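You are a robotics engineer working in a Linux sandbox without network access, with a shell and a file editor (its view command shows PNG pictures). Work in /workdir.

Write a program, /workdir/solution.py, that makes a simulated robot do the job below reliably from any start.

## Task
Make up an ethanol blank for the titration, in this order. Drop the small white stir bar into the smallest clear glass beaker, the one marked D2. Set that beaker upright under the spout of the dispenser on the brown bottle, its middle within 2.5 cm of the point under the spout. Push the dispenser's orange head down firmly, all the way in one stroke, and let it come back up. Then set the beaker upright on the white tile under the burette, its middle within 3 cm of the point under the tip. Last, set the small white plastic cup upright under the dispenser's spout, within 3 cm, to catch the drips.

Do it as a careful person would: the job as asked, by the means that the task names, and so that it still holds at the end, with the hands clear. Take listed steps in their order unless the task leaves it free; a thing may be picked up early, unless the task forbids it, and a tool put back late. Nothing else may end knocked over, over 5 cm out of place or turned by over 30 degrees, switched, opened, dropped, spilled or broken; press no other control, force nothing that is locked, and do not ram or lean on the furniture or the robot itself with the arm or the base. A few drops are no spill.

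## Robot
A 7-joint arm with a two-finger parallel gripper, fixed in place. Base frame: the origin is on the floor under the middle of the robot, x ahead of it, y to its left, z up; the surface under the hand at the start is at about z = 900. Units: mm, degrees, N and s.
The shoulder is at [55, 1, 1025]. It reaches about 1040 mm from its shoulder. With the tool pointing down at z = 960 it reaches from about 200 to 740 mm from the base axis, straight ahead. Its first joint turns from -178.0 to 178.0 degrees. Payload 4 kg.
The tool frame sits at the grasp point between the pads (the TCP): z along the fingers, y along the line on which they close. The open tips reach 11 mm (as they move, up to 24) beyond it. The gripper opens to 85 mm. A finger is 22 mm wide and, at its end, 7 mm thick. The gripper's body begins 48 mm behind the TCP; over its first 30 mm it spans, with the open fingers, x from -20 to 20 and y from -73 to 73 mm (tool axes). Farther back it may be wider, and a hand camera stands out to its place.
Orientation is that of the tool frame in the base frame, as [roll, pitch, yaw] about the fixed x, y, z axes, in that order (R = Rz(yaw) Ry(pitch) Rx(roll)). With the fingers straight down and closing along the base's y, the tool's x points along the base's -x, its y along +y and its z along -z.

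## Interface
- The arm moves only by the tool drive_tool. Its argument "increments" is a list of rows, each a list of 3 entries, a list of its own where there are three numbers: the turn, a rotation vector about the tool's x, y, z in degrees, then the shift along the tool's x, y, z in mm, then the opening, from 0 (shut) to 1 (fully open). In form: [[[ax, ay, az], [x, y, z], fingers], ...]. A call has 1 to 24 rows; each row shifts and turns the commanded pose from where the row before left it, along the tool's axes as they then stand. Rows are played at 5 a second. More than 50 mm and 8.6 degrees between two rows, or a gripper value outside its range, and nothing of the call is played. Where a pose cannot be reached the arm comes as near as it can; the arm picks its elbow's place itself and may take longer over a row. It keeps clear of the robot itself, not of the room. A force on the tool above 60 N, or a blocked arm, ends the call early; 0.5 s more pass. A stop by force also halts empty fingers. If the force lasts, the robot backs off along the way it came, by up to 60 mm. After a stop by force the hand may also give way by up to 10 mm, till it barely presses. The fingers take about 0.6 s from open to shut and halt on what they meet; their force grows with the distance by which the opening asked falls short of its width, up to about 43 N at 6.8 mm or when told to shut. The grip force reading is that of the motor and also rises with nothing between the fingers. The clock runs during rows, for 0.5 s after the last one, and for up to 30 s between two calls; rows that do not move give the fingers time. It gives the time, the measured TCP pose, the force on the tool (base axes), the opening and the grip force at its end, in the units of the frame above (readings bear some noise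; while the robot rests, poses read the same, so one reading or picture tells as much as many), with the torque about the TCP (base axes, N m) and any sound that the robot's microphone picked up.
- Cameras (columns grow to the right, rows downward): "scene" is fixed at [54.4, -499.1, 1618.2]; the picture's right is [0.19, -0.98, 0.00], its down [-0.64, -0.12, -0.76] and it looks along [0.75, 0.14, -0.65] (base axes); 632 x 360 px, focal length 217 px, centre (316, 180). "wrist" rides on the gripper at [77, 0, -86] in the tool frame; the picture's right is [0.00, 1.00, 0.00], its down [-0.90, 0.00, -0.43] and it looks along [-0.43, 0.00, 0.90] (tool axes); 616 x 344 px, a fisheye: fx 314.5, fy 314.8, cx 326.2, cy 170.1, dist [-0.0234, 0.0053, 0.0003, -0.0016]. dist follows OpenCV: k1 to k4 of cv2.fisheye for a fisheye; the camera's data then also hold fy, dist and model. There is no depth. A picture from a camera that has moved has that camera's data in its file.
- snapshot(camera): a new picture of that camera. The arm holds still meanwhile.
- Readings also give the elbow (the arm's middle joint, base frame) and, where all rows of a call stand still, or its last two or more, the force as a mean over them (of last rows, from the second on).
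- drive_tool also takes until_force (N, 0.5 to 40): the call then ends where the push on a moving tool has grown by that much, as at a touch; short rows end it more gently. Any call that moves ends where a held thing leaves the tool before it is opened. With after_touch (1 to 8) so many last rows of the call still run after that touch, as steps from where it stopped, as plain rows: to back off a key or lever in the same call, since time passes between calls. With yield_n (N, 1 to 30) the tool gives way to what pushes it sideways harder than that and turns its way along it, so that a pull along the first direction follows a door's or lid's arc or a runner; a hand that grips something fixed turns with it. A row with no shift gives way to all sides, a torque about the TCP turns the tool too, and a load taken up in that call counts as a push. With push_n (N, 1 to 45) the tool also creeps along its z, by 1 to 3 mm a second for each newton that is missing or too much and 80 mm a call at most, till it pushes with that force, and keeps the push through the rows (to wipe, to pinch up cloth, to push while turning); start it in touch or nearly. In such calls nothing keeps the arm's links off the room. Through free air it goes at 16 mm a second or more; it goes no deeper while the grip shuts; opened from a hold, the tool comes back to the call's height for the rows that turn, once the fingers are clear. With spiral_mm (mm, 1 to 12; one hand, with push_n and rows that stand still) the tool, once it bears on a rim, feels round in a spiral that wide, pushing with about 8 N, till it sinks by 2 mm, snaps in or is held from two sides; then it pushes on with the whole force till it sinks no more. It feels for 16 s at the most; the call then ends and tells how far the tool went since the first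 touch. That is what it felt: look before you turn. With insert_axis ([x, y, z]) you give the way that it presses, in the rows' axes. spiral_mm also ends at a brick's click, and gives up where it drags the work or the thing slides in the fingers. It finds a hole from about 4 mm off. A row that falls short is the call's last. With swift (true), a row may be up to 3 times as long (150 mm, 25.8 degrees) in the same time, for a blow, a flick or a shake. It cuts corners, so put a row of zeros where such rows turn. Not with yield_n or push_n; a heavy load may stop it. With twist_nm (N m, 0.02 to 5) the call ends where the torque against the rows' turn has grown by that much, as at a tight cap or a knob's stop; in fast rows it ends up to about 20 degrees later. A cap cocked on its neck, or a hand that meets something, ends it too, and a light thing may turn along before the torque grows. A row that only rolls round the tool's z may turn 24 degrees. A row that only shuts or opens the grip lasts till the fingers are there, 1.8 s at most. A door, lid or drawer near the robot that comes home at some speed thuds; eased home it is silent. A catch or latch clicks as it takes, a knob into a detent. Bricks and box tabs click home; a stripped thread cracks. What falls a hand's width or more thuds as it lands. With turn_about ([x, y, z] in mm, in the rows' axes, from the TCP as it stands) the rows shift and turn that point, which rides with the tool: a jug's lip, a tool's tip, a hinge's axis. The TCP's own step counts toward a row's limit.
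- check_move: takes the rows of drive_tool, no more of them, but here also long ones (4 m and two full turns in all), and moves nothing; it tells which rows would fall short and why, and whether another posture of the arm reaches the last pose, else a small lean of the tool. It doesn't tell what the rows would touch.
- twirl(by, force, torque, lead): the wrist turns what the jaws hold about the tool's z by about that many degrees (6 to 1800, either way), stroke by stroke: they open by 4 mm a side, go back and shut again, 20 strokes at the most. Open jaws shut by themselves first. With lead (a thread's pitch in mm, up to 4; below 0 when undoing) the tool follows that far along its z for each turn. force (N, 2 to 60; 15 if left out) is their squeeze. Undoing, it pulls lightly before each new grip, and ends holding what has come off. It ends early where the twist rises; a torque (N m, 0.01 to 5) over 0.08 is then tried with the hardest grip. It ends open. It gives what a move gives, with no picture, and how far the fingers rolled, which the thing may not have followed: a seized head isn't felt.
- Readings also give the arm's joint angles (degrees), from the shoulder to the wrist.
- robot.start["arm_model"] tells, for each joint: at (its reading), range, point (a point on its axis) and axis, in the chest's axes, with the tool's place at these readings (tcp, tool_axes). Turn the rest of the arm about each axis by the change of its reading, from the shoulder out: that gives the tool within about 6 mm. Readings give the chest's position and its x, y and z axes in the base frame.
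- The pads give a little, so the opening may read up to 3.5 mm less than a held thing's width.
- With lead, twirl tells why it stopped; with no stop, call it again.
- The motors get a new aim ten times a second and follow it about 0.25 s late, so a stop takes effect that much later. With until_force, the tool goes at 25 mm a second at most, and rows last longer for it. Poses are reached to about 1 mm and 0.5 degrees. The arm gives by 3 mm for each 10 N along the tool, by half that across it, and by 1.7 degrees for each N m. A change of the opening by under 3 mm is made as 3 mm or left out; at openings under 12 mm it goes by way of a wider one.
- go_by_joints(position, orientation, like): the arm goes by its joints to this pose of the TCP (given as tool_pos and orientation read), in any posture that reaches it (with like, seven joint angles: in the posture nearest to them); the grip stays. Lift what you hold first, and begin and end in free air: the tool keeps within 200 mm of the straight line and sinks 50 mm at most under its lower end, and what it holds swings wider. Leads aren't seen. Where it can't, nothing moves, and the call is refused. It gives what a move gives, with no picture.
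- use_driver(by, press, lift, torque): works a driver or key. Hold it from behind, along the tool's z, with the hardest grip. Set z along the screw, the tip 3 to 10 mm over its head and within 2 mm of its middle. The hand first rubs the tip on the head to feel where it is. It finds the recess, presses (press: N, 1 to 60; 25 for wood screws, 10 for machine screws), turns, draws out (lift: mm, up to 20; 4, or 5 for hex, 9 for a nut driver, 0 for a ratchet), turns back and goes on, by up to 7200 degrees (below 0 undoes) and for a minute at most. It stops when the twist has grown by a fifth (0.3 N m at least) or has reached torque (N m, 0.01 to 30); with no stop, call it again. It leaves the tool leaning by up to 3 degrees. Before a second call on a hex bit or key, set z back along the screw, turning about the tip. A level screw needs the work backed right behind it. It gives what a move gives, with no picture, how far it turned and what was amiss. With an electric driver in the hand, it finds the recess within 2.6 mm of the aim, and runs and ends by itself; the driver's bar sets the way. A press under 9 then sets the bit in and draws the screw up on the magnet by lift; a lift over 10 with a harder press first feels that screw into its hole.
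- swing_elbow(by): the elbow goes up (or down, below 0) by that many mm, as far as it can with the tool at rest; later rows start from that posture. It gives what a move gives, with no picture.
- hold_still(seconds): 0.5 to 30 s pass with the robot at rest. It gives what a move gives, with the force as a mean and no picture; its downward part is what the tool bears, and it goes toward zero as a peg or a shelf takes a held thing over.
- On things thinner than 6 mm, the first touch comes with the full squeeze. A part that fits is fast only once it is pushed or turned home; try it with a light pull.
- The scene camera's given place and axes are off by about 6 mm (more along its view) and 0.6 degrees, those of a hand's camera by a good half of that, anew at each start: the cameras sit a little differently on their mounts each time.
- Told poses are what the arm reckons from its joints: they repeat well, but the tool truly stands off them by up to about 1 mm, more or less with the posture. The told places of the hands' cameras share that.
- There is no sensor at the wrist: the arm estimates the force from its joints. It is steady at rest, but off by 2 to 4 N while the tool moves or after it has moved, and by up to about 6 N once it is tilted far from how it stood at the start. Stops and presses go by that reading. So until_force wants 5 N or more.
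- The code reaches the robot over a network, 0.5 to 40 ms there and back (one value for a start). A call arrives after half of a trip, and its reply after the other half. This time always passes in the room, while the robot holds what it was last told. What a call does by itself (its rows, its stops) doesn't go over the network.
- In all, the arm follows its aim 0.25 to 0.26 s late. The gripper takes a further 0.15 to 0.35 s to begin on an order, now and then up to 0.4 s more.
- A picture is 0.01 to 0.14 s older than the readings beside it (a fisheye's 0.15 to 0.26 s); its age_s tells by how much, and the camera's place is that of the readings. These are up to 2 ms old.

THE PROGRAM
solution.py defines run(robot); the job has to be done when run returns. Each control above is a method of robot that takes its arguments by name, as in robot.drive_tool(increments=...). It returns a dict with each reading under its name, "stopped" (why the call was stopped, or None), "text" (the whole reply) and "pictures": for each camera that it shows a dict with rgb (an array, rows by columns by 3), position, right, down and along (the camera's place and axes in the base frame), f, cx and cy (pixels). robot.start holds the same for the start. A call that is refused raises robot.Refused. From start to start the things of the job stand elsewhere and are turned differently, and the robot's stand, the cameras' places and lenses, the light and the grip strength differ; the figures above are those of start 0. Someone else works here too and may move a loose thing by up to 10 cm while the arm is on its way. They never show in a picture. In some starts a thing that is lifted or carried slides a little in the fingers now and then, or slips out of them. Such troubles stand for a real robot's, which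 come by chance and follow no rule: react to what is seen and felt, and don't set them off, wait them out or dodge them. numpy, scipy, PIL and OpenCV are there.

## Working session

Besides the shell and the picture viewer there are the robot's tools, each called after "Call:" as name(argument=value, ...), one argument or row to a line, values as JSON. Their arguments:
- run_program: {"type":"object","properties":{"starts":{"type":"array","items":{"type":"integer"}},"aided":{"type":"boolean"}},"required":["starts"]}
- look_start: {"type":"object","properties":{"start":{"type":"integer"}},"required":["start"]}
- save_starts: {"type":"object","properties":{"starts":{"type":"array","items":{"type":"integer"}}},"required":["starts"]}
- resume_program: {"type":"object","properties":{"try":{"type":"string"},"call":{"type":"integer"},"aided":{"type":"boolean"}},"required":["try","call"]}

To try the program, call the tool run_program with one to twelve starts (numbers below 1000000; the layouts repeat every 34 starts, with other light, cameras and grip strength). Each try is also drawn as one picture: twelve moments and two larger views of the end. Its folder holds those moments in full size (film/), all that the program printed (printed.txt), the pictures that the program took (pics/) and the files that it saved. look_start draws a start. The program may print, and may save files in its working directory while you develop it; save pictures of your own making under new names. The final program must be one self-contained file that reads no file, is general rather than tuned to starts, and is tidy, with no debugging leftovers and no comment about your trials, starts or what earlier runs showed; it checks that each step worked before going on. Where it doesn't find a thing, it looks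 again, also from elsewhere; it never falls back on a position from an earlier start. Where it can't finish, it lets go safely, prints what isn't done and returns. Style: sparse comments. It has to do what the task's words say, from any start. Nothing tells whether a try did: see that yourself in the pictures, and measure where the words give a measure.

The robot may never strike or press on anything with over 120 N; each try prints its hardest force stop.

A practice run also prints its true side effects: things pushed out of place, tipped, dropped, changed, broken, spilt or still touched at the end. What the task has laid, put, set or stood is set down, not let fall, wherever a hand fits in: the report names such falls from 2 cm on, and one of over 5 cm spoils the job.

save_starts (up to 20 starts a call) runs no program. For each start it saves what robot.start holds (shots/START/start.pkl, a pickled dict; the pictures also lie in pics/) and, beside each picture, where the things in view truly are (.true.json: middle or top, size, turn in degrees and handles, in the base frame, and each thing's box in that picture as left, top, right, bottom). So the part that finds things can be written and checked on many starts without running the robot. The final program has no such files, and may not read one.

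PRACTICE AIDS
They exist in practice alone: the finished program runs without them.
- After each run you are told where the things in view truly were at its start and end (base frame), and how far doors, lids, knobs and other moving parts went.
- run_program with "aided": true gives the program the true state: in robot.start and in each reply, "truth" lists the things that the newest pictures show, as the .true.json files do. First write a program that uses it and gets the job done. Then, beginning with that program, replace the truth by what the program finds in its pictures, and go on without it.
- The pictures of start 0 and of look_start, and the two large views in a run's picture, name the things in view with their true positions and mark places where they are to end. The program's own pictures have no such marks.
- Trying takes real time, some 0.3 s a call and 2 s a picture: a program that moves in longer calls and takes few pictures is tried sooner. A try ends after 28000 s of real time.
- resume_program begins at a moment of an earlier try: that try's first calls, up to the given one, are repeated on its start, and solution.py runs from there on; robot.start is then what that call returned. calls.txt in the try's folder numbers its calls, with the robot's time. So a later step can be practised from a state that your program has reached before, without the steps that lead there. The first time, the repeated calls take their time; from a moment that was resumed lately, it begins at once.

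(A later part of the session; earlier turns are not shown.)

Call:
run_program(
  starts=[200,201,202,203,204,205,206,207,208,209,210,211],
  aided=false,
)

```text
start 200: the program ran to its end; ended at 423 s after 316 calls; force stops 0; side effects: none; picture: runs/028_start200/film.png
truly, at the start (base frame, mm): stir bar middle [226.0, 483.0, 905.0], turned 101.0 degrees; beaker middle [260.0, 322.0, 936.0], turned 4.0 degrees; dispenser filling spot top [495.0, 220.0, 900.0], turned -90.0 degrees; dispenser piston middle [630.0, 220.0, 1207.0], slid to -0.0 (shut 0.0, open 25.0); burette tile top [520.0, -70.0, 912.0], turned -90.0 degrees; sample cup middle [171.0, 301.0, 923.0], turned 150.0 degrees; burette stopcock middle [493.0, -70.0, 1137.0], turned to -0.0 degrees (shut 0.0, open 90.0); conical flask middle [260.0, 0.0, 970.0], turned -90.0 degrees; bottle-top dispenser middle [594.0, 220.0, 1030.0], turned -90.0 degrees; bottle cap middle [530.0, 420.0, 1021.0], turned -90.0 degrees; measuring cylinder middle [400.0, 440.0, 1000.0], turned -90.0 degrees
truly, at the end (base frame, mm): stir bar middle [508.0, -73.0, 921.0], turned 126.0 degrees; beaker middle [517.0, -67.0, 948.0], turned -86.0 degrees; dispenser filling spot top [495.0, 220.0, 900.0], turned -90.0 degrees; dispenser piston middle [630.0, 220.0, 1207.0], slid to -0.0 (shut 0.0, open 25.0); burette tile top [520.0, -70.0, 912.0], turned -90.0 degrees; sample cup middle [494.0, 217.0, 923.0], turned 149.0 degrees; burette stopcock middle [493.0, -70.0, 1137.0], turned to -0.0 degrees (shut 0.0, open 90.0); conical flask middle [260.0, 0.0, 970.0], turned -90.0 degrees; bottle-top dispenser middle [594.0, 220.0, 1030.0], turned -90.0 degrees
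truly, parts that move: dispenser piston slides from 0 (shut) to 25 (open) mm: -0 at the start, -0 to 25 on the way, -0 at the end; burette stopcock turns from 0 (shut) to 90 (open) degrees: -0 at the start, -0 to -0 on the way, -0 at the end; ultrasonic bath time dial turns from 0 (shut) to 90 (open) degrees: 0 at the start, 0 to 0 on the way, 0 at the end; spray bottle trigger turns from 0 (shut) to 20 (open) degrees: -0 at the start, -0 to -0 on the way, -0 at the end; titration top drawer slides from 0 (shut) to 380 (open) mm: 0 at the start, 0 to 0 on the way, 0 at the end; titration second drawer slides from 0 (shut) to 380 (open) mm: 0 at the start, 0 to 0 on the way, 0 at the end
Done.

start 201: the program ran to its end; ended at 339 s after 258 calls; force stops 0; side effects: none; picture: runs/028_start201/film.png
truly, at the start (base frame, mm): stir bar middle [274.0, 263.0, 905.0], turned 108.0 degrees; beaker middle [284.0, 185.0, 936.0], turned -68.0 degrees; dispenser filling spot top [595.0, -30.0, 900.0], turned -90.0 degrees; dispenser piston middle [730.0, -30.0, 1207.0], slid to -0.0 (shut 0.0, open 25.0); burette tile top [620.0, -320.0, 912.0], turned -90.0 degrees; sample cup middle [362.0, -348.0, 923.0], turned 21.0 degrees; measuring cylinder middle [500.0, 190.0, 1000.0], turned -90.0 degrees; conical flask middle [360.0, -250.0, 970.0], turned -90.0 degrees; bottle cap middle [630.0, 170.0, 1021.0], turned -90.0 degrees; media bottle middle [630.0, 170.0, 965.0], turned -90.0 degrees; burette stopcock middle [593.0, -320.0, 1137.0], turned to -0.0 degrees (shut 0.0, open 90.0); bottle-top dispenser middle [694.0, -30.0, 1030.0], turned -90.0 degrees; media bottle middle [610.0, 310.0, 984.0], turned -90.0 degrees
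truly, at the end (base frame, mm): stir bar middle [622.0, -315.0, 921.0], turned 0.0 degrees; beaker middle [622.0, -316.0, 948.0], turned -148.0 degrees; dispenser filling spot top [595.0, -30.0, 900.0], turned -90.0 degrees; dispenser piston middle [730.0, -30.0, 1207.0], slid to -0.0 (shut 0.0, open 25.0); burette tile top [620.0, -320.0, 912.0], turned -90.0 degrees; sample cup middle [597.0, -29.0, 923.0], turned -7.0 degrees; measuring cylinder middle [500.0, 190.0, 1000.0], turned -90.0 degrees; conical flask middle [360.0, -250.0, 970.0], turned -90.0 degrees; bottle cap middle [630.0, 170.0, 1021.0], turned -90.0 degrees; burette stopcock middle [593.0, -320.0, 1137.0], turned to -0.0 degrees (shut 0.0, open 90.0); media bottle middle [630.0, 170.0, 965.0], turned -90.0 degrees; bottle cap middle [610.0, 310.0, 1059.0], turned -90.0 degrees; bottle-top dispenser middle [694.0, -30.0, 1030.0], turned -90.0 degrees
truly, parts that move: dispenser piston slides from 0 (shut) to 25 (open) mm: -0 at the start, -0 to 25 on the way, -0 at the end; burette stopcock turns from 0 (shut) to 90 (open) degrees: -0 at the start, -0 to -0 on the way, -0 at the end; titration top drawer slides from 0 (shut) to 380 (open) mm: 0 at the start, 0 to 0 on the way, 0 at the end; titration second drawer slides from 0 (shut) to 380 (open) mm: 0 at the start, 0 to 0 on the way, 0 at the end; spray bottle trigger turns from 0 (shut) to 20 (open) degrees: -0 at the start, -0 to -0 on the way, -0 at the end; ultrasonic bath time dial turns from 0 (shut) to 90 (open) degrees: 0 at the start, 0 to 0 on the way, 0 at the end
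Done.

start 202: the program ran to its end; ended at 278 s after 224 calls; force stops 0; side effects: none; picture: runs/028_start202/film.png
truly, at the start (base frame, mm): stir bar middle [368.0, 526.0, 905.0], turned -31.0 degrees; beaker middle [424.0, 253.0, 936.0], turned -83.0 degrees; dispenser filling spot top [595.0, 220.0, 900.0], turned -90.0 degrees; dispenser piston middle [730.0, 220.0, 1207.0], slid to -0.0 (shut 0.0, open 25.0); burette tile top [620.0, -70.0, 912.0], turned -90.0 degrees; sample cup middle [402.0, 146.0, 923.0], turned -86.0 degrees; conical flask middle [360.0, 0.0, 970.0], turned -90.0 degrees; burette stopcock middle [593.0, -70.0, 1137.0], turned to -0.0 degrees (shut 0.0, open 90.0); spoon spatula middle [360.0, -400.0, 903.0], turned 170.0 degrees
truly, at the end (base frame, mm): stir bar middle [610.0, -70.0, 921.0], turned -76.0 degrees; beaker middle [619.0, -68.0, 948.0], turned -103.0 degrees; dispenser filling spot top [595.0, 220.0, 900.0], turned -90.0 degrees; dispenser piston middle [730.0, 220.0, 1207.0], slid to -0.0 (shut 0.0, open 25.0); burette tile top [620.0, -70.0, 912.0], turned -90.0 degrees; sample cup middle [594.0, 217.0, 923.0], turned -93.0 degrees; conical flask middle [360.0, 0.0, 970.0], turned -90.0 degrees; burette stopcock middle [593.0, -70.0, 1137.0], turned to -0.0 degrees (shut 0.0, open 90.0)
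truly, parts that move: dispenser piston slides from 0 (shut) to 25 (open) mm: -0 at the start, -0 to 25 on the way, -0 at the end; burette stopcock turns from 0 (shut) to 90 (open) degrees: -0 at the start, -0 to -0 on the way, -0 at the end; titration top drawer slides from 0 (shut) to 380 (open) mm: 0 at the start, 0 to 0 on the way, 0 at the end; titration second drawer slides from 0 (shut) to 380 (open) mm: 0 at the start, 0 to 0 on the way, 0 at the end; spray bottle trigger turns from 0 (shut) to 20 (open) degrees: -0 at the start, -0 to -0 on the way, -0 at the end
Done.

start 203: the program ran to its end; ended at 334 s after 250 calls; force stops 0; side effects: none; picture: runs/028_start203/film.png
truly, at the start (base frame, mm): stir bar middle [213.0, 382.0, 905.0], turned -23.0 degrees; beaker middle [284.0, 196.0, 936.0], turned -122.0 degrees; dispenser filling spot top [495.0, 170.0, 900.0], turned -90.0 degrees; dispenser piston middle [630.0, 170.0, 1207.0], slid to -0.0 (shut 0.0, open 25.0); burette tile top [520.0, -120.0, 912.0], turned -90.0 degrees; sample cup middle [183.0, 101.0, 923.0], turned 164.0 degrees; burette stopcock middle [493.0, -120.0, 1137.0], turned to -0.0 degrees (shut 0.0, open 90.0); conical flask middle [260.0, -50.0, 970.0], turned -90.0 degrees; bottle-top dispenser middle [594.0, 170.0, 1030.0], turned -90.0 degrees; bottle cap middle [530.0, 370.0, 1021.0], turned -90.0 degrees
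truly, at the end (base frame, mm): stir bar middle [529.0, -118.0, 921.0], turned -81.0 degrees; beaker middle [520.0, -119.0, 948.0], turned -153.0 degrees; dispenser filling spot top [495.0, 170.0, 900.0], turned -90.0 degrees; dispenser piston middle [630.0, 170.0, 1207.0], slid to -0.0 (shut 0.0, open 25.0); burette tile top [520.0, -120.0, 912.0], turned -90.0 degrees; sample cup middle [493.0, 168.0, 923.0], turned -136.0 degrees; burette stopcock middle [493.0, -120.0, 1137.0], turned to -0.0 degrees (shut 0.0, open 90.0); conical flask middle [260.0, -50.0, 970.0], turned -90.0 degrees; bottle-top dispenser middle [594.0, 170.0, 1030.0], turned -90.0 degrees
truly, parts that move: dispenser piston slides from 0 (shut) to 25 (open) mm: -0 at the start, -0 to 25 on the way, -0 at the end; burette stopcock turns from 0 (shut) to 90 (open) degrees: -0 at the start, -0 to -0 on the way, -0 at the end; spray bottle trigger turns from 0 (shut) to 20 (open) degrees: -0 at the start, -0 to -0 on the way, -0 at the end
Done.

start 204: the program ran to its end; ended at 330 s after 255 calls; force stops 0; side effects: none; picture: runs/028_start204/film.png
truly, at the start (base frame, mm): stir bar middle [337.0, -199.0, 905.0], turned -120.0 degrees; beaker middle [499.0, 66.0, 936.0], turned 29.0 degrees; dispenser filling spot top [541.0, -301.0, 900.0], turned -135.0 degrees; dispenser piston middle [636.0, -396.0, 1207.0], slid to -0.0 (shut 0.0, open 25.0); burette tile top [354.0, -523.0, 912.0], turned -135.0 degrees; sample cup middle [412.0, -32.0, 923.0], turned 25.0 degrees; measuring cylinder middle [629.0, -78.0, 1000.0], turned -135.0 degrees; conical flask middle [219.0, -290.0, 970.0], turned -135.0 degrees; bottle cap middle [707.0, -184.0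, 1021.0], turned -135.0 degrees; media bottle middle [707.0, -184.0, 965.0], turned -135.0 degrees; bottle cap middle [792.0, -71.0, 1059.0], turned -135.0 degrees
truly, at the end (base frame, mm): stir bar middle [358.0, -524.0, 921.0], turned -140.0 degrees; beaker middle [353.0, -523.0, 948.0], turned -36.0 degrees; dispenser filling spot top [541.0, -301.0, 900.0], turned -135.0 degrees; dispenser piston middle [636.0, -396.0, 1207.0], slid to -0.0 (shut 0.0, open 25.0); burette tile top [354.0, -523.0, 912.0], turned -135.0 degrees; sample cup middle [541.0, -303.0, 923.0], turned 4.0 degrees; measuring cylinder middle [629.0, -78.0, 1000.0], turned -135.0 degrees; conical flask middle [219.0, -290.0, 970.0], turned -135.0 degrees; bottle cap middle [707.0, -184.0, 1021.0], turned -135.0 degrees
truly, parts that move: dispenser piston slides from 0 (shut) to 25 (open) mm: -0 at the start, -0 to 25 on the way, -0 at the end; burette stopcock turns from 0 (shut) to 90 (open) degrees: -0 at the start, -0 to -0 on the way, -0 at the end; fume hood light switch turns from 0 (shut) to 90 (open) degrees: -0 at the start, -0 to -0 on the way, -0 at the end; fume hood fan switch turns from 0 (shut) to 90 (open) degrees: -0 at the start, -0 to -0 on the way, -0 at the end; titration top drawer slides from 0 (shut) to 380 (open) mm: 0 at the start, 0 to 0 on the way, 0 at the end; titration second drawer slides from 0 (shut) to 380 (open) mm: 0 at the start, 0 to 0 on the way, 0 at the end; spray bottle trigger turns from 0 (shut) to 20 (open) degrees: -0 at the start, -0 to -0 on the way, -0 at the end
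Done.

start 205: the program ran to its end; ended at 350 s after 259 calls; force stops 0; side effects: none; picture: runs/028_start205/film.png
truly, at the start (base frame, mm): stir bar middle [295.0, 327.0, 905.0], turned -24.0 degrees; beaker middle [297.0, 429.0, 936.0], turned 79.0 degrees; dispenser filling spot top [495.0, 220.0, 900.0], turned -90.0 degrees; dispenser piston middle [630.0, 220.0, 1207.0], slid to -0.0 (shut 0.0, open 25.0); burette tile top [520.0, -70.0, 912.0], turned -90.0 degrees; sample cup middle [323.0, 109.0, 923.0], turned 55.0 degrees; burette stopcock middle [493.0, -70.0, 1137.0], turned to -0.0 degrees (shut 0.0, open 90.0); conical flask middle [260.0, 0.0, 970.0], turned -90.0 degrees; bottle-top dispenser middle [594.0, 220.0, 1030.0], turned -90.0 degrees; spray bottle middle [710.0, -260.0, 1035.0], turned -180.0 degrees
truly, at the end (base frame, mm): beaker middle [519.0, -68.0, 948.0], turned 3.0 degrees; dispenser filling spot top [495.0, 220.0, 900.0], turned -90.0 degrees; dispenser piston middle [630.0, 220.0, 1207.0], slid to -0.0 (shut 0.0, open 25.0); burette tile top [520.0, -70.0, 912.0], turned -90.0 degrees; sample cup middle [498.0, 220.0, 923.0], turned 83.0 degrees; burette stopcock middle [493.0, -70.0, 1137.0], turned to -0.0 degrees (shut 0.0, open 90.0); conical flask middle [260.0, 0.0, 970.0], turned -90.0 degrees; bottle-top dispenser middle [594.0, 220.0, 1030.0], turned -90.0 degrees
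truly, parts that move: dispenser piston slides from 0 (shut) to 25 (open) mm: -0 at the start, -0 to 25 on the way, -0 at the end; burette stopcock turns from 0 (shut) to 90 (open) degrees: -0 at the start, -0 to -0 on the way, -0 at the end; ultrasonic bath time dial turns from 0 (shut) to 90 (open) degrees: 0 at the start, 0 to 0 on the way, 0 at the end; spray bottle trigger turns from 0 (shut) to 20 (open) degrees: -0 at the start, -0 to -0 on the way, -0 at the end
Done.

start 206: the program ran to its end; ended at 287 s after 235 calls; force stops 0; side effects: none; picture: runs/028_start206/film.png
truly, at the start (base frame, mm): stir bar middle [364.0, 206.0, 905.0], turned -63.0 degrees; beaker middle [367.0, 64.0, 936.0], turned 97.0 degrees; dispenser filling spot top [595.0, 170.0, 900.0], turned -90.0 degrees; dispenser piston middle [730.0, 170.0, 1207.0], slid to -0.0 (shut 0.0, open 25.0); burette tile top [620.0, -120.0, 912.0], turned -90.0 degrees; sample cup middle [257.0, 278.0, 923.0], turned -93.0 degrees; burette stopcock middle [593.0, -120.0, 1137.0], turned to -0.0 degrees (shut 0.0, open 90.0); conical flask middle [360.0, -50.0, 970.0], turned -90.0 degrees; bottle-top dispenser middle [694.0, 170.0, 1030.0], turned -90.0 degrees; bottle cap middle [630.0, 370.0, 1021.0], turned -90.0 degrees; measuring cylinder middle [500.0, 390.0, 1000.0], turned -90.0 degrees; media bottle middle [630.0, 370.0, 965.0], turned -90.0 degrees; bottle cap middle [780.0, 370.0, 1021.0], turned -90.0 degrees; bottle cap middle [610.0, 510.0, 1059.0], turned -90.0 degrees; media bottle middle [780.0, 370.0, 965.0], turned -90.0 degrees
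truly, at the end (base frame, mm): stir bar middle [610.0, -119.0, 921.0], turned -107.0 degrees; beaker middle [618.0, -122.0, 948.0], turned 78.0 degrees; dispenser filling spot top [595.0, 170.0, 900.0], turned -90.0 degrees; dispenser piston middle [730.0, 170.0, 1207.0], slid to -0.0 (shut 0.0, open 25.0); burette tile top [620.0, -120.0, 912.0], turned -90.0 degrees; sample cup middle [597.0, 167.0, 923.0], turned -153.0 degrees; conical flask middle [360.0, -50.0, 970.0], turned -90.0 degrees; burette stopcock middle [593.0, -120.0, 1137.0], turned to -0.0 degrees (shut 0.0, open 90.0)
truly, parts that move: dispenser piston slides from 0 (shut) to 25 (open) mm: -0 at the start, -0 to 25 on the way, -0 at the end; burette stopcock turns from 0 (shut) to 90 (open) degrees: -0 at the start, -0 to -0 on the way, -0 at the end; spray bottle trigger turns from 0 (shut) to 20 (open) degrees: -0 at the start, -0 to -0 on the way, -0 at the end
Done.

start 207: the program ran to its end; ended at 303 s after 242 calls; force stops 0; side effects: none; picture: runs/028_start207/film.png
truly, at the start (base frame, mm): stir bar middle [638.0, 178.0, 905.0], turned 22.0 degrees; beaker middle [395.0, -11.0, 936.0], turned -160.0 degrees; dispenser filling spot top [576.0, -194.0, 900.0], turned -135.0 degrees; dispenser piston middle [672.0, -290.0, 1207.0], slid to -0.0 (shut 0.0, open 25.0); burette tile top [389.0, -417.0, 912.0], turned -135.0 degrees; sample cup middle [328.0, -129.0, 923.0], turned 172.0 degrees; measuring cylinder middle [665.0, 28.0, 1000.0], turned -135.0 degrees; bottle cap middle [827.0, 35.0, 1059.0], turned -135.0 degrees; media bottle middle [742.0, -78.0, 965.0], turned -135.0 degrees; media bottle middle [827.0, 35.0, 984.0], turned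 -135.0 degrees; conical flask middle [255.0, -184.0, 970.0], turned -135.0 degrees
truly, at the end (base frame, mm): stir bar middle [385.0, -424.0, 921.0], turned -50.0 degrees; beaker middle [390.0, -418.0, 948.0], turned 151.0 degrees; dispenser filling spot top [576.0, -194.0, 900.0], turned -135.0 degrees; dispenser piston middle [672.0, -290.0, 1207.0], slid to -0.0 (shut 0.0, open 25.0); burette tile top [389.0, -417.0, 912.0], turned -135.0 degrees; sample cup middle [582.0, -197.0, 923.0], turned -150.0 degrees; conical flask middle [255.0, -184.0, 970.0], turned -135.0 degrees; measuring cylinder middle [665.0, 28.0, 1000.0], turned -135.0 degrees; bottle cap middle [742.0, -78.0, 1021.0], turned -135.0 degrees
truly, parts that move: dispenser piston slides from 0 (shut) to 25 (open) mm: -0 at the start, -0 to 25 on the way, -0 at the end; burette stopcock turns from 0 (shut) to 90 (open) degrees: -0 at the start, -0 to -0 on the way, -0 at the end; fume hood light switch turns from 0 (shut) to 90 (open) degrees: -0 at the start, -0 to -0 on the way, -0 at the end; fume hood fan switch turns from 0 (shut) to 90 (open) degrees: -0 at the start, -0 to -0 on the way, -0 at the end; titration top drawer slides from 0 (shut) to 380 (open) mm: 0 at the start, 0 to 0 on the way, 0 at the end; titration second drawer slides from 0 (shut) to 380 (open) mm: 0 at the start, 0 to 0 on the way, 0 at the end; spray bottle trigger turns from 0 (shut) to 20 (open) degrees: -0 at the start, -0 to -0 on the way, -0 at the end
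Done.

start 208: the program ran to its end; ended at 322 s after 256 calls; force stops 0; side effects: none; picture: runs/028_start208/film.png
truly, at the start (base frame, mm): stir bar middle [482.0, -92.0, 905.0], turned -36.0 degrees; beaker middle [443.0, -147.0, 936.0], turned -162.0 degrees; dispenser filling spot top [541.0, -301.0, 900.0], turned -135.0 degrees; dispenser piston middle [636.0, -396.0, 1207.0], slid to -0.0 (shut 0.0, open 25.0); burette tile top [354.0, -523.0, 912.0], turned -135.0 degrees; sample cup middle [253.0, -137.0, 923.0], turned -67.0 degrees; measuring cylinder middle [629.0, -78.0, 1000.0], turned -135.0 degrees; conical flask middle [219.0, -290.0, 970.0], turned -135.0 degrees; bottle cap middle [707.0, -184.0, 1021.0], turned -135.0 degrees; media bottle middle [707.0, -184.0, 965.0], turned -135.0 degrees; bottle cap middle [792.0, -71.0, 1059.0], turned -135.0 degrees
truly, at the end (base frame, mm): stir bar middle [356.0, -528.0, 921.0], turned 169.0 degrees; beaker middle [358.0, -521.0, 948.0], turned 158.0 degrees; dispenser filling spot top [541.0, -301.0, 900.0], turned -135.0 degrees; dispenser piston middle [636.0, -396.0, 1207.0], slid to -0.0 (shut 0.0, open 25.0); burette tile top [354.0, -523.0, 912.0], turned -135.0 degrees; sample cup middle [542.0, -300.0, 923.0], turned -47.0 degrees; measuring cylinder middle [629.0, -78.0, 1000.0], turned -135.0 degrees; conical flask middle [219.0, -290.0, 970.0], turned -135.0 degrees; bottle cap middle [707.0, -184.0, 1021.0], turned -135.0 degrees
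truly, parts that move: dispenser piston slides from 0 (shut) to 25 (open) mm: -0 at the start, -0 to 25 on the way, -0 at the end; burette stopcock turns from 0 (shut) to 90 (open) degrees: -0 at the start, -0 to -0 on the way, -0 at the end; fume hood light switch turns from 0 (shut) to 90 (open) degrees: -0 at the start, -0 to -0 on the way, -0 at the end; fume hood fan switch turns from 0 (shut) to 90 (open) degrees: -0 at the start, -0 to -0 on the way, -0 at the end; titration top drawer slides from 0 (shut) to 380 (open) mm: 0 at the start, 0 to 0 on the way, 0 at the end; spray bottle trigger turns from 0 (shut) to 20 (open) degrees: -0 at the start, -0 to -0 on the way, -0 at the end
Done.

start 209: the program ran to its end; ended at 309 s after 240 calls; force stops 0; side effects: none; picture: runs/028_start209/film.png
truly, at the start (base frame, mm): stir bar middle [521.0, 124.0, 905.0], turned -78.0 degrees; beaker middle [569.0, 72.0, 936.0], turned 147.0 degrees; dispenser filling spot top [576.0, -265.0, 900.0], turned -135.0 degrees; dispenser piston middle [672.0, -361.0, 1207.0], slid to -0.0 (shut 0.0, open 25.0); burette tile top [389.0, -488.0, 912.0], turned -135.0 degrees; sample cup middle [369.0, -216.0, 923.0], turned -110.0 degrees; measuring cylinder middle [665.0, -42.0, 1000.0], turned -135.0 degrees; bottle cap middle [742.0, -148.0, 1021.0], turned -135.0 degrees; media bottle middle [742.0, -148.0, 965.0], turned -135.0 degrees; conical flask middle [255.0, -255.0, 970.0], turned -135.0 degrees; bottle-top dispenser middle [646.0, -335.0, 1030.0], turned -135.0 degrees; burette stopcock middle [370.0, -469.0, 1137.0], turned to -0.0 degrees (shut 0.0, open 90.0); bottle cap middle [827.0, -35.0, 1059.0], turned -135.0 degrees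; media bottle middle [827.0, -35.0, 984.0], turned -135.0 degrees; bottle cap middle [849.0, -255.0, 1021.0], turned -135.0 degrees; media bottle middle [849.0, -255.0, 965.0], turned -135.0 degrees
truly, at the end (base frame, mm): stir bar middle [384.0, -479.0, 921.0], turned -143.0 degrees; beaker middle [390.0, -488.0, 948.0], turned 78.0 degrees; dispenser filling spot top [576.0, -265.0, 900.0], turned -135.0 degrees; dispenser piston middle [672.0, -361.0, 1207.0], slid to -0.0 (shut 0.0, open 25.0); burette tile top [389.0, -488.0, 912.0], turned -135.0 degrees; sample cup middle [576.0, -264.0, 923.0], turned -80.0 degrees; conical flask middle [255.0, -255.0, 970.0], turned -135.0 degrees; measuring cylinder middle [665.0, -42.0, 1000.0], turned -135.0 degrees
truly, parts that move: dispenser piston slides from 0 (shut) to 25 (open) mm: -0 at the start, -0 to 25 on the way, -0 at the end; burette stopcock turns from 0 (shut) to 90 (open) degrees: -0 at the start, -0 to -0 on the way, -0 at the end; fume hood light switch turns from 0 (shut) to 90 (open) degrees: -0 at the start, -0 to -0 on the way, -0 at the end; fume hood fan switch turns from 0 (shut) to 90 (open) degrees: -0 at the start, -0 to -0 on the way, -0 at the end; titration top drawer slides from 0 (shut) to 380 (open) mm: 0 at the start, 0 to 0 on the way, 0 at the end; titration second drawer slides from 0 (shut) to 380 (open) mm: 0 at the start, 0 to 0 on the way, 0 at the end; spray bottle trigger turns from 0 (shut) to 20 (open) degrees: -0 at the start, -0 to -0 on the way, -0 at the end
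Done.

start 210: the program ran to its end; ended at 302 s after 244 calls; force stops 0; side effects: none; picture: runs/028_start210/film.png
truly, at the start (base frame, mm): stir bar middle [303.0, -37.0, 905.0], turned 61.0 degrees; beaker middle [204.0, -139.0, 936.0], turned 125.0 degrees; dispenser filling spot top [506.0, -265.0, 900.0], turned -135.0 degrees; dispenser piston middle [601.0, -361.0, 1207.0], slid to -0.0 (shut 0.0, open 25.0); burette tile top [318.0, -488.0, 912.0], turned -135.0 degrees; sample cup middle [337.0, -187.0, 923.0], turned 85.0 degrees; measuring cylinder middle [594.0, -42.0, 1000.0], turned -135.0 degrees; bottle cap middle [672.0, -148.0, 1021.0], turned -135.0 degrees; conical flask middle [184.0, -255.0, 970.0], turned -135.0 degrees; media bottle middle [672.0, -148.0, 965.0], turned -135.0 degrees; bottle cap middle [757.0, -35.0, 1059.0], turned -135.0 degrees; media bottle middle [757.0, -35.0, 984.0], turned -135.0 degrees; bottle-top dispenser middle [576.0, -335.0, 1030.0], turned -135.0 degrees; burette stopcock middle [299.0, -469.0, 1137.0], turned to -0.0 degrees (shut 0.0, open 90.0)
truly, at the end (base frame, mm): stir bar middle [327.0, -497.0, 921.0], turned 50.0 degrees; beaker middle [320.0, -491.0, 948.0], turned 145.0 degrees; dispenser filling spot top [506.0, -265.0, 900.0], turned -135.0 degrees; dispenser piston middle [601.0, -361.0, 1207.0], slid to -0.0 (shut 0.0, open 25.0); burette tile top [318.0, -488.0, 912.0], turned -135.0 degrees; sample cup middle [506.0, -267.0, 923.0], turned 85.0 degrees; measuring cylinder middle [594.0, -42.0, 1000.0], turned -135.0 degrees; conical flask middle [184.0, -255.0, 970.0], turned -135.0 degrees; bottle cap middle [672.0, -148.0, 1021.0], turned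 -135.0 degrees; bottle cap middle [757.0, -35.0, 1059.0], turned -135.0 degrees; media bottle middle [672.0, -148.0, 965.0], turned -135.0 degrees
truly, parts that move: dispenser piston slides from 0 (shut) to 25 (open) mm: -0 at the start, -0 to 25 on the way, -0 at the end; burette stopcock turns from 0 (shut) to 90 (open) degrees: -0 at the start, -0 to -0 on the way, -0 at the end; fume hood light switch turns from 0 (shut) to 90 (open) degrees: -0 at the start, -0 to -0 on the way, -0 at the end; fume hood fan switch turns from 0 (shut) to 90 (open) degrees: -0 at the start, -0 to -0 on the way, -0 at the end; spray bottle trigger turns from 0 (shut) to 20 (open) degrees: -0 at the start, -0 to -0 on the way, -0 at the end
Done.

start 211: the program ran to its end; ended at 435 s after 336 calls; force stops 0; side effects: none; picture: runs/028_start211/film.png
truly, at the start (base frame, mm): stir bar middle [197.0, 473.0, 905.0], turned 1.0 degrees; beaker middle [209.0, 306.0, 936.0], turned 142.0 degrees; dispenser filling spot top [545.0, 320.0, 900.0], turned -90.0 degrees; dispenser piston middle [680.0, 320.0, 1207.0], slid to -0.0 (shut 0.0, open 25.0); burette tile top [570.0, 30.0, 912.0], turned -90.0 degrees; sample cup middle [280.0, 189.0, 923.0], turned 164.0 degrees; burette stopcock middle [543.0, 30.0, 1137.0], turned to -0.0 degrees (shut 0.0, open 90.0); conical flask middle [310.0, 100.0, 970.0], turned -90.0 degrees; spoon spatula middle [310.0, -300.0, 903.0], turned 170.0 degrees; bottle-top dispenser middle [644.0, 320.0, 1030.0], turned -90.0 degrees
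truly, at the end (base frame, mm): stir bar middle [577.0, 21.0, 921.0], turned -151.0 degrees; beaker middle [572.0, 31.0, 948.0], turned -4.0 degrees; dispenser filling spot top [545.0, 320.0, 900.0], turned -90.0 degrees; dispenser piston middle [680.0, 320.0, 1207.0], slid to -0.0 (shut 0.0, open 25.0); burette tile top [570.0, 30.0, 912.0], turned -90.0 degrees; sample cup middle [547.0, 319.0, 923.0], turned 97.0 degrees; burette stopcock middle [543.0, 30.0, 1137.0], turned to -0.0 degrees (shut 0.0, open 90.0); conical flask middle [310.0, 100.0, 970.0], turned -90.0 degrees; spoon spatula middle [310.0, -300.0, 903.0], turned 170.0 degrees
truly, parts that move: dispenser piston slides from 0 (shut) to 25 (open) mm: -0 at the start, -0 to 25 on the way, -0 at the end; burette stopcock turns from 0 (shut) to 90 (open) degrees: -0 at the start, -0 to -0 on the way, -0 at the end; ultrasonic bath time dial turns from 0 (shut) to 90 (open) degrees: 0 at the start, 0 to 0 on the way, 0 at the end; spray bottle trigger turns from 0 (shut) to 20 (open) degrees: -0 at the start, -0 to -0 on the way, -0 at the end; ultrasonic bath start button slides from 0 (shut) to 3 (open) mm: -0 at the start, -0 to -0 on the way, -0 at the end
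Done.
```

View /workdir/runs/028_start205/film.png

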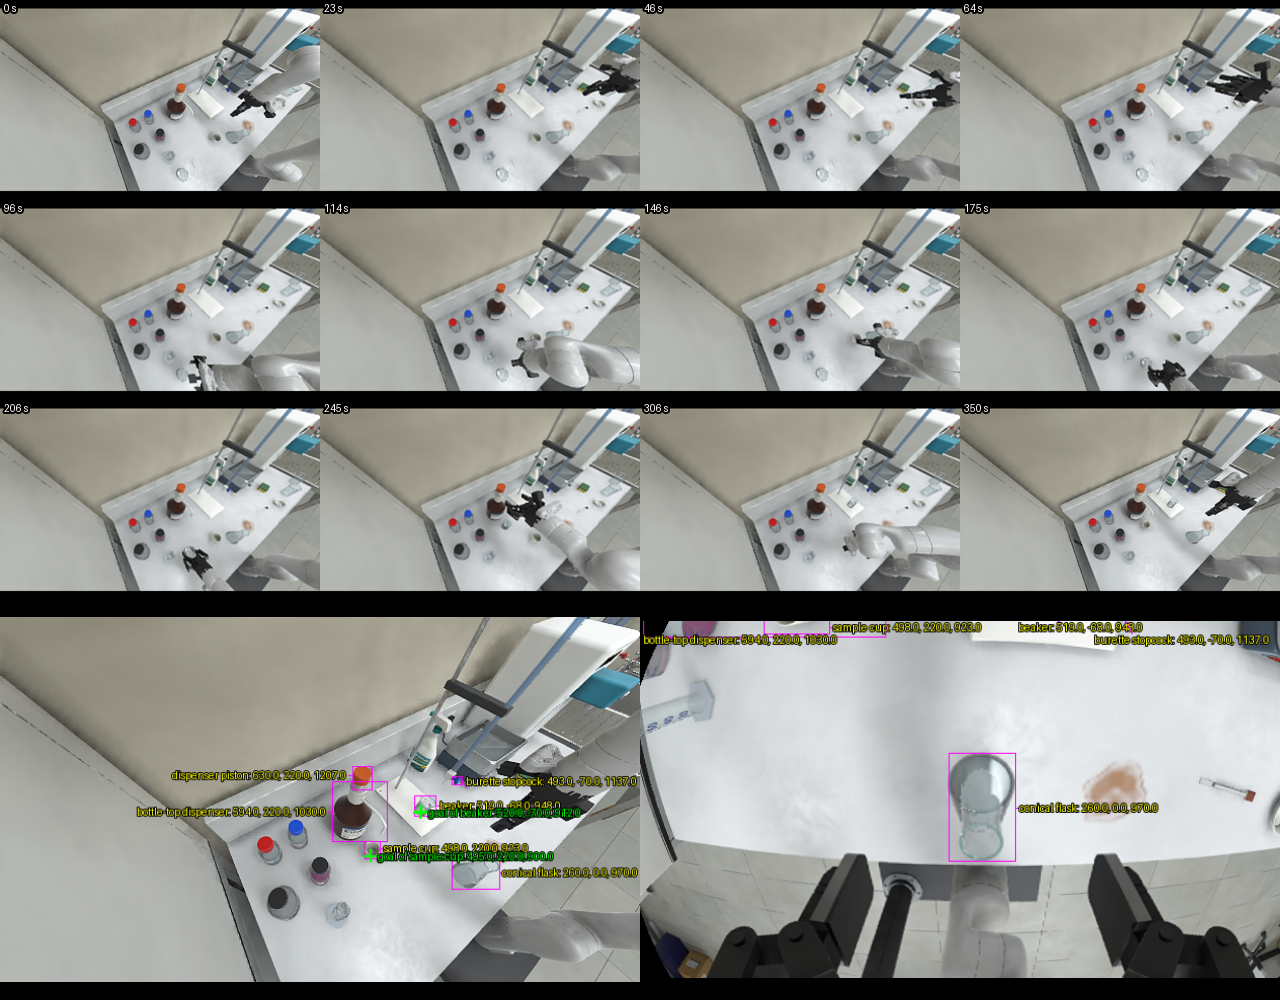

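```bash
cd /workdir && ls runs/028_start205 runs/028_start205/pics | head -120 | tr '\n' ' '; echo; head -5 runs/028_start205/calls.txt; cat dev/pm.py; cat dev/spy.py; cat dev/inject.py; cat dev/topple.py
```

```text
runs/028_start205: calls.txt film film.png pics printed.txt solution.py  runs/028_start205/pics: 000_scene.json 000_scene.png 000_wrist.json 000_wrist.png 009_wrist.json 009_wrist.png 012_wrist.json 012_wrist.png 016_wrist.json 016_wrist.png 019_wrist.json 019_wrist.png 022_wrist.json 022_wrist.png 026_wrist.json 026_wrist.png 029_wrist.json 029_wrist.png 033_wrist.json 033_wrist.png 036_wrist.json 036_wrist.png 040_wrist.json 040_wrist.png 043_wrist.json 043_wrist.png 047_wrist.json 047_wrist.png 050_wrist.json 050_wrist.png 054_wrist.json 054_wrist.png 057_wrist.json 057_wrist.png 061_wrist.json 061_wrist.png 064_wrist.json 064_wrist.png 068_wrist.json 068_wrist.png 071_wrist.json 071_wrist.png 075_wrist.json 075_wrist.png 079_wrist.json 079_wrist.png 082_wrist.json 082_wrist.png 086_wrist.json 086_wrist.png 091_wrist.json 091_wrist.png 096_wrist.json 096_wrist.png 107_wrist.json 107_wrist.png 117_wrist.json 117_wrist.png 121_wrist.json 121_wrist.png 124_wrist.json 124_wrist.png 129_wrist.json 129_wrist.png 137_wrist.json 137_wrist.png 143_wrist.json 143_wrist.png 146_wrist.json 146_wrist.png 155_wrist.json 155_wrist.png 160_wrist.json 160_wrist.png 168_wrist.json 168_wrist.png 173_wrist.json 173_wrist.png 177_wrist.json 177_wrist.png 180_wrist.json 180_wrist.png 183_wrist.json 183_wrist.png 186_wrist.json 186_wrist.png 194_wrist.json 194_wrist.png 198_wrist.json 198_wrist.png 208_wrist.json 208_wrist.png 211_wrist.json 211_wrist.png 214_wrist.json 214_wrist.png 221_wrist.json 221_wrist.png 226_wrist.json 226_wrist.png 229_wrist.json 229_wrist.png 233_wrist.json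 233_wrist.png 236_wrist.json 236_wrist.png 239_wrist.json 239_wrist.png 242_wrist.json 242_wrist.png 251_wrist.json 
1 1.1 s drive_tool
2 2.4 s swing_elbow
3 11.3 s go_by_joints
4 13.3 s drive_tool
5 15.8 s drive_tool
import sys,pickle,cv2,numpy as np,glob
def sheet(items,out='dev/m.png',cols=4,scale=0.75):
    ims=[]
    for tag,im in items:
        im=cv2.resize(im[:,:,::-1],(int(616*scale),int(344*scale)),interpolation=cv2.INTER_AREA if scale<1 else cv2.INTER_CUBIC).copy()
        cv2.putText(im,tag,(5,15),0,0.5,(0,0,255),1); ims.append(im)
    while len(ims)%cols: ims.append(np.zeros_like(ims[0]))
    cv2.imwrite(out,np.vstack([np.hstack(ims[i:i+cols]) for i in range(0,len(ims),cols)]))
if __name__=='__main__':
    P=pickle.load(open(glob.glob(f'runs/{sys.argv[1]}*/pics.pkl')[0],'rb'))
    sel=eval(sys.argv[2]) if len(sys.argv)>2 else range(len(P))
    sheet([(f'{i} {P[i][0]}',P[i][1]['rgb']) for i in sel if i<len(P)],cols=int(sys.argv[3]) if len(sys.argv)>3 else 4,scale=float(sys.argv[4]) if len(sys.argv)>4 else 0.75)


import pickle, time, sys, traceback
class Spy:
    def __init__(s, robot):
        s.robot = robot; s.Refused = robot.Refused; s.start = robot.start; s.T = {}; s.last = robot.start; s.n = 0; s.note(robot.start); s.pics = []
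    def note(s, r):
        for t in r.get("truth") or []:
            if t["name"] == "beaker" and t["size"][2] > 80: continue
            old = s.T.get(t["name"]); s.T[t["name"]] = t
            if t["name"] == "beaker" and t["size"][2] > 80: continue
            if t["name"] in ("stir bar", "beaker", "sample cup", "conical flask", "measuring cylinder", "spoon spatula") and (not old or np.abs(np.subtract(old["centre"], t["centre"])).max() > 0 or old["tilt"] != t["tilt"]):
                print("     ~", t["name"], t["centre"], "tilt", t["tilt"], "yaw", t["yaw"], "rel", np.subtract(t["centre"], s.last["tool_pos"]).round())
    def __getattr__(s, name):
        def call(**k):
            r = getattr(s.robot, name)(**k); s.n += 1
            if "tool_pos" in r: s.last = r
            if name == "snapshot":
                tag = "/".join(STACK[-3:])
                if "sweep" in STACK: tag = "sweep"
                print("  pic", len(s.pics), tag)
                s.pics.append((tag, {a: b for a, b in r["pictures"][k["camera"]].items()}, r.get("truth"), s.last["tool_pos"], s.last["orientation"], s.last["opening"]))
            elif name not in ("check_move", "hold_still"):
                print("  #%d %s t=%.1f" % (s.n, name, r["time_s"]), r["tool_pos"], "open", r["opening"], r["grip_force"], "F", r["contact_force"], "q", np.round(r["joint angles"]).astype(int).tolist(), (r["stopped"] or "")[:70], [(k, v) for k, v in r.items() if k not in s.start and k not in ("stopped", "text") and "turn about" not in k] or "")
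            s.note(r)
            return r
        return call
STACK = []
def brief(x):
    if isinstance(x, (Vessel, Bar)): return x.name
    if isinstance(x, np.ndarray): return str(np.round(x, 1).tolist()) if x.size < 8 else "arr"
    if isinstance(x, (float, np.floating)): return "%.2f" % x
    if isinstance(x, (list, tuple)): return "(" + ", ".join(brief(y) for y in x[:4]) + ")"
    if isinstance(x, (View, Job, Room, Arm)) or callable(x): return "."
    return str(x)
def traced(f, name, quiet=False):
    def g(*a, **k):
        if not quiet: print("> " * len(STACK) + name, *[brief(x) for x in a if brief(x) != "."])
        STACK.append(name); t = time.process_time()
        try: r = f(*a, **k)
        finally: STACK.pop()
        if r is not None or quiet: print("< " * len(STACK) + name, *([brief(x) for x in a[:1] if brief(x) != "."] if quiet else []), "=", brief(r), "[%.1fs]" % (time.process_time() - t))
        return r
    return g
for _n in "survey sweep find pick_bar lower_bar bar_is_in release right move head_is_up dispense let_go withdraw drop_bar carry set_aside transfer put_bar_back finish stand_cup_up".split():
    if hasattr(Job, _n): setattr(Job, _n, traced(getattr(Job, _n), _n))
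for _n in "plan_move bar_grasp travel slid".split():
    setattr(Job, _n, traced(getattr(Job, _n), _n, True))
for _n in "find_toppled_cup search bar_inside stayed pose_in_hand find_head find_spout find_burette mounting_error".split():
    globals()[_n] = traced(globals()[_n], _n, True)
real_run = run
def run(robot):
    out = sys.stdout
    sys.stdout = open("log.txt", "w", buffering=1)
    robot = Spy(robot); t = time.time()
    try:
        real_run(robot)
    except Exception:
        traceback.print_exc(file=sys.stdout)
    pickle.dump(robot.pics, open("pics.pkl", "wb"))
    sys.stdout = out
    print(open("log.txt").read().splitlines()[-1][:200], "| pics", len(robot.pics), "calls", robot.n, "wall %d" % (time.time() - t))

_lower, _follow, _count = Job.lower_bar, Arm.follow, {"bar": 0, "slid": 0}
def _lower_bar(self):
    _count["bar"] += 1
    if _count["bar"] == 1:
        print("=== inject: bar lost")
        self.arm.line(shifted(self.arm.pose, 0.3 * np.append(self.places[BEAKER][:2] - self.arm.position[:2], 0)), 20)
        self.arm.grip(14); self.arm.grip(0)
    if _count["bar"] == 2:
        print("=== inject: no way to the beaker")
        self.arm.line(shifted(self.arm.pose, 0.2 * np.append(self.places[BEAKER][:2] - self.arm.position[:2], 0)), 20)
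        return False
    return _lower(self)
Job.lower_bar = _lower_bar
_slid = Job.slid
def _slid2(self):
    _count["slid"] += 1
    if self.held is BEAKER and _count["slid"] in (2, 9):
        print("=== inject: beaker lost")
        self.arm.grip(60); self.arm.grip(44.5)
    return _slid(self)
Job.slid = _slid2

def real_run(robot):
    job = Job(robot); arm = job.arm
    job.prepare()
    job.note(CUP, np.array([457, 156, 900., 0]))
    job.find(CUP)
    for d in DIRS:
        print("=== lay down", d)
        place = job.places[CUP]
        pick = min(job.grasps(CUP, place, 47), key=lambda o: o[0] + abs(o[1][3] - (d % 360)) / 40)[1]
        if not job.take(CUP, backed(pick, 2)): break
        arm.line(shifted(arm.pose, 25 * UP), 8)
        put = np.array([380, 100, 930., d, -35])
        put[3] = np.clip(put[3], 25, 335)
        path, lack = job.room.route(arm.pose, shifted(put, 25 * UP), job.spheres(), CUP, laden=True, level=True)
        arm.follow(path, 12)
        arm.line(put, 4, until_force=6)
        job.held = None; arm.grip(FULL); job.withdraw(); job.note(CUP, np.array([410, 120, 900., 0]))
        job.find(CUP)
    job.move(CUP, job.spot, 12)
DIRS = (30, 100, 170, 250, 330)
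```

```bash
cd /workdir && cat > dev/last.py <<'E'
import sys,glob,cv2,numpy as np
# contact sheet of some wrist pictures of a run: last.py run "slice" cols scale
fs=sorted(glob.glob(f'runs/{sys.argv[1]}/pics/*_wrist.png'))
fs=eval('fs['+sys.argv[2]+']')
cols=int(sys.argv[3]); sc=float(sys.argv[4])
ims=[]
for f in fs:
    im=cv2.resize(cv2.imread(f),None,fx=sc,fy=sc,interpolation=cv2.INTER_AREA if sc<1 else cv2.INTER_CUBIC)
    cv2.putText(im,f.split('/')[-1][:3],(5,15),0,0.5,(0,0,255),1); ims.append(im)
while len(ims)%cols: ims.append(np.zeros_like(ims[0]))
cv2.imwrite('dev/m.png',np.vstack([np.hstack(ims[i:i+cols]) for i in range(0,len(ims),cols)]))
E
python dev/last.py 028_start205 "-4:" 2 1
```

```text
(no output)
```

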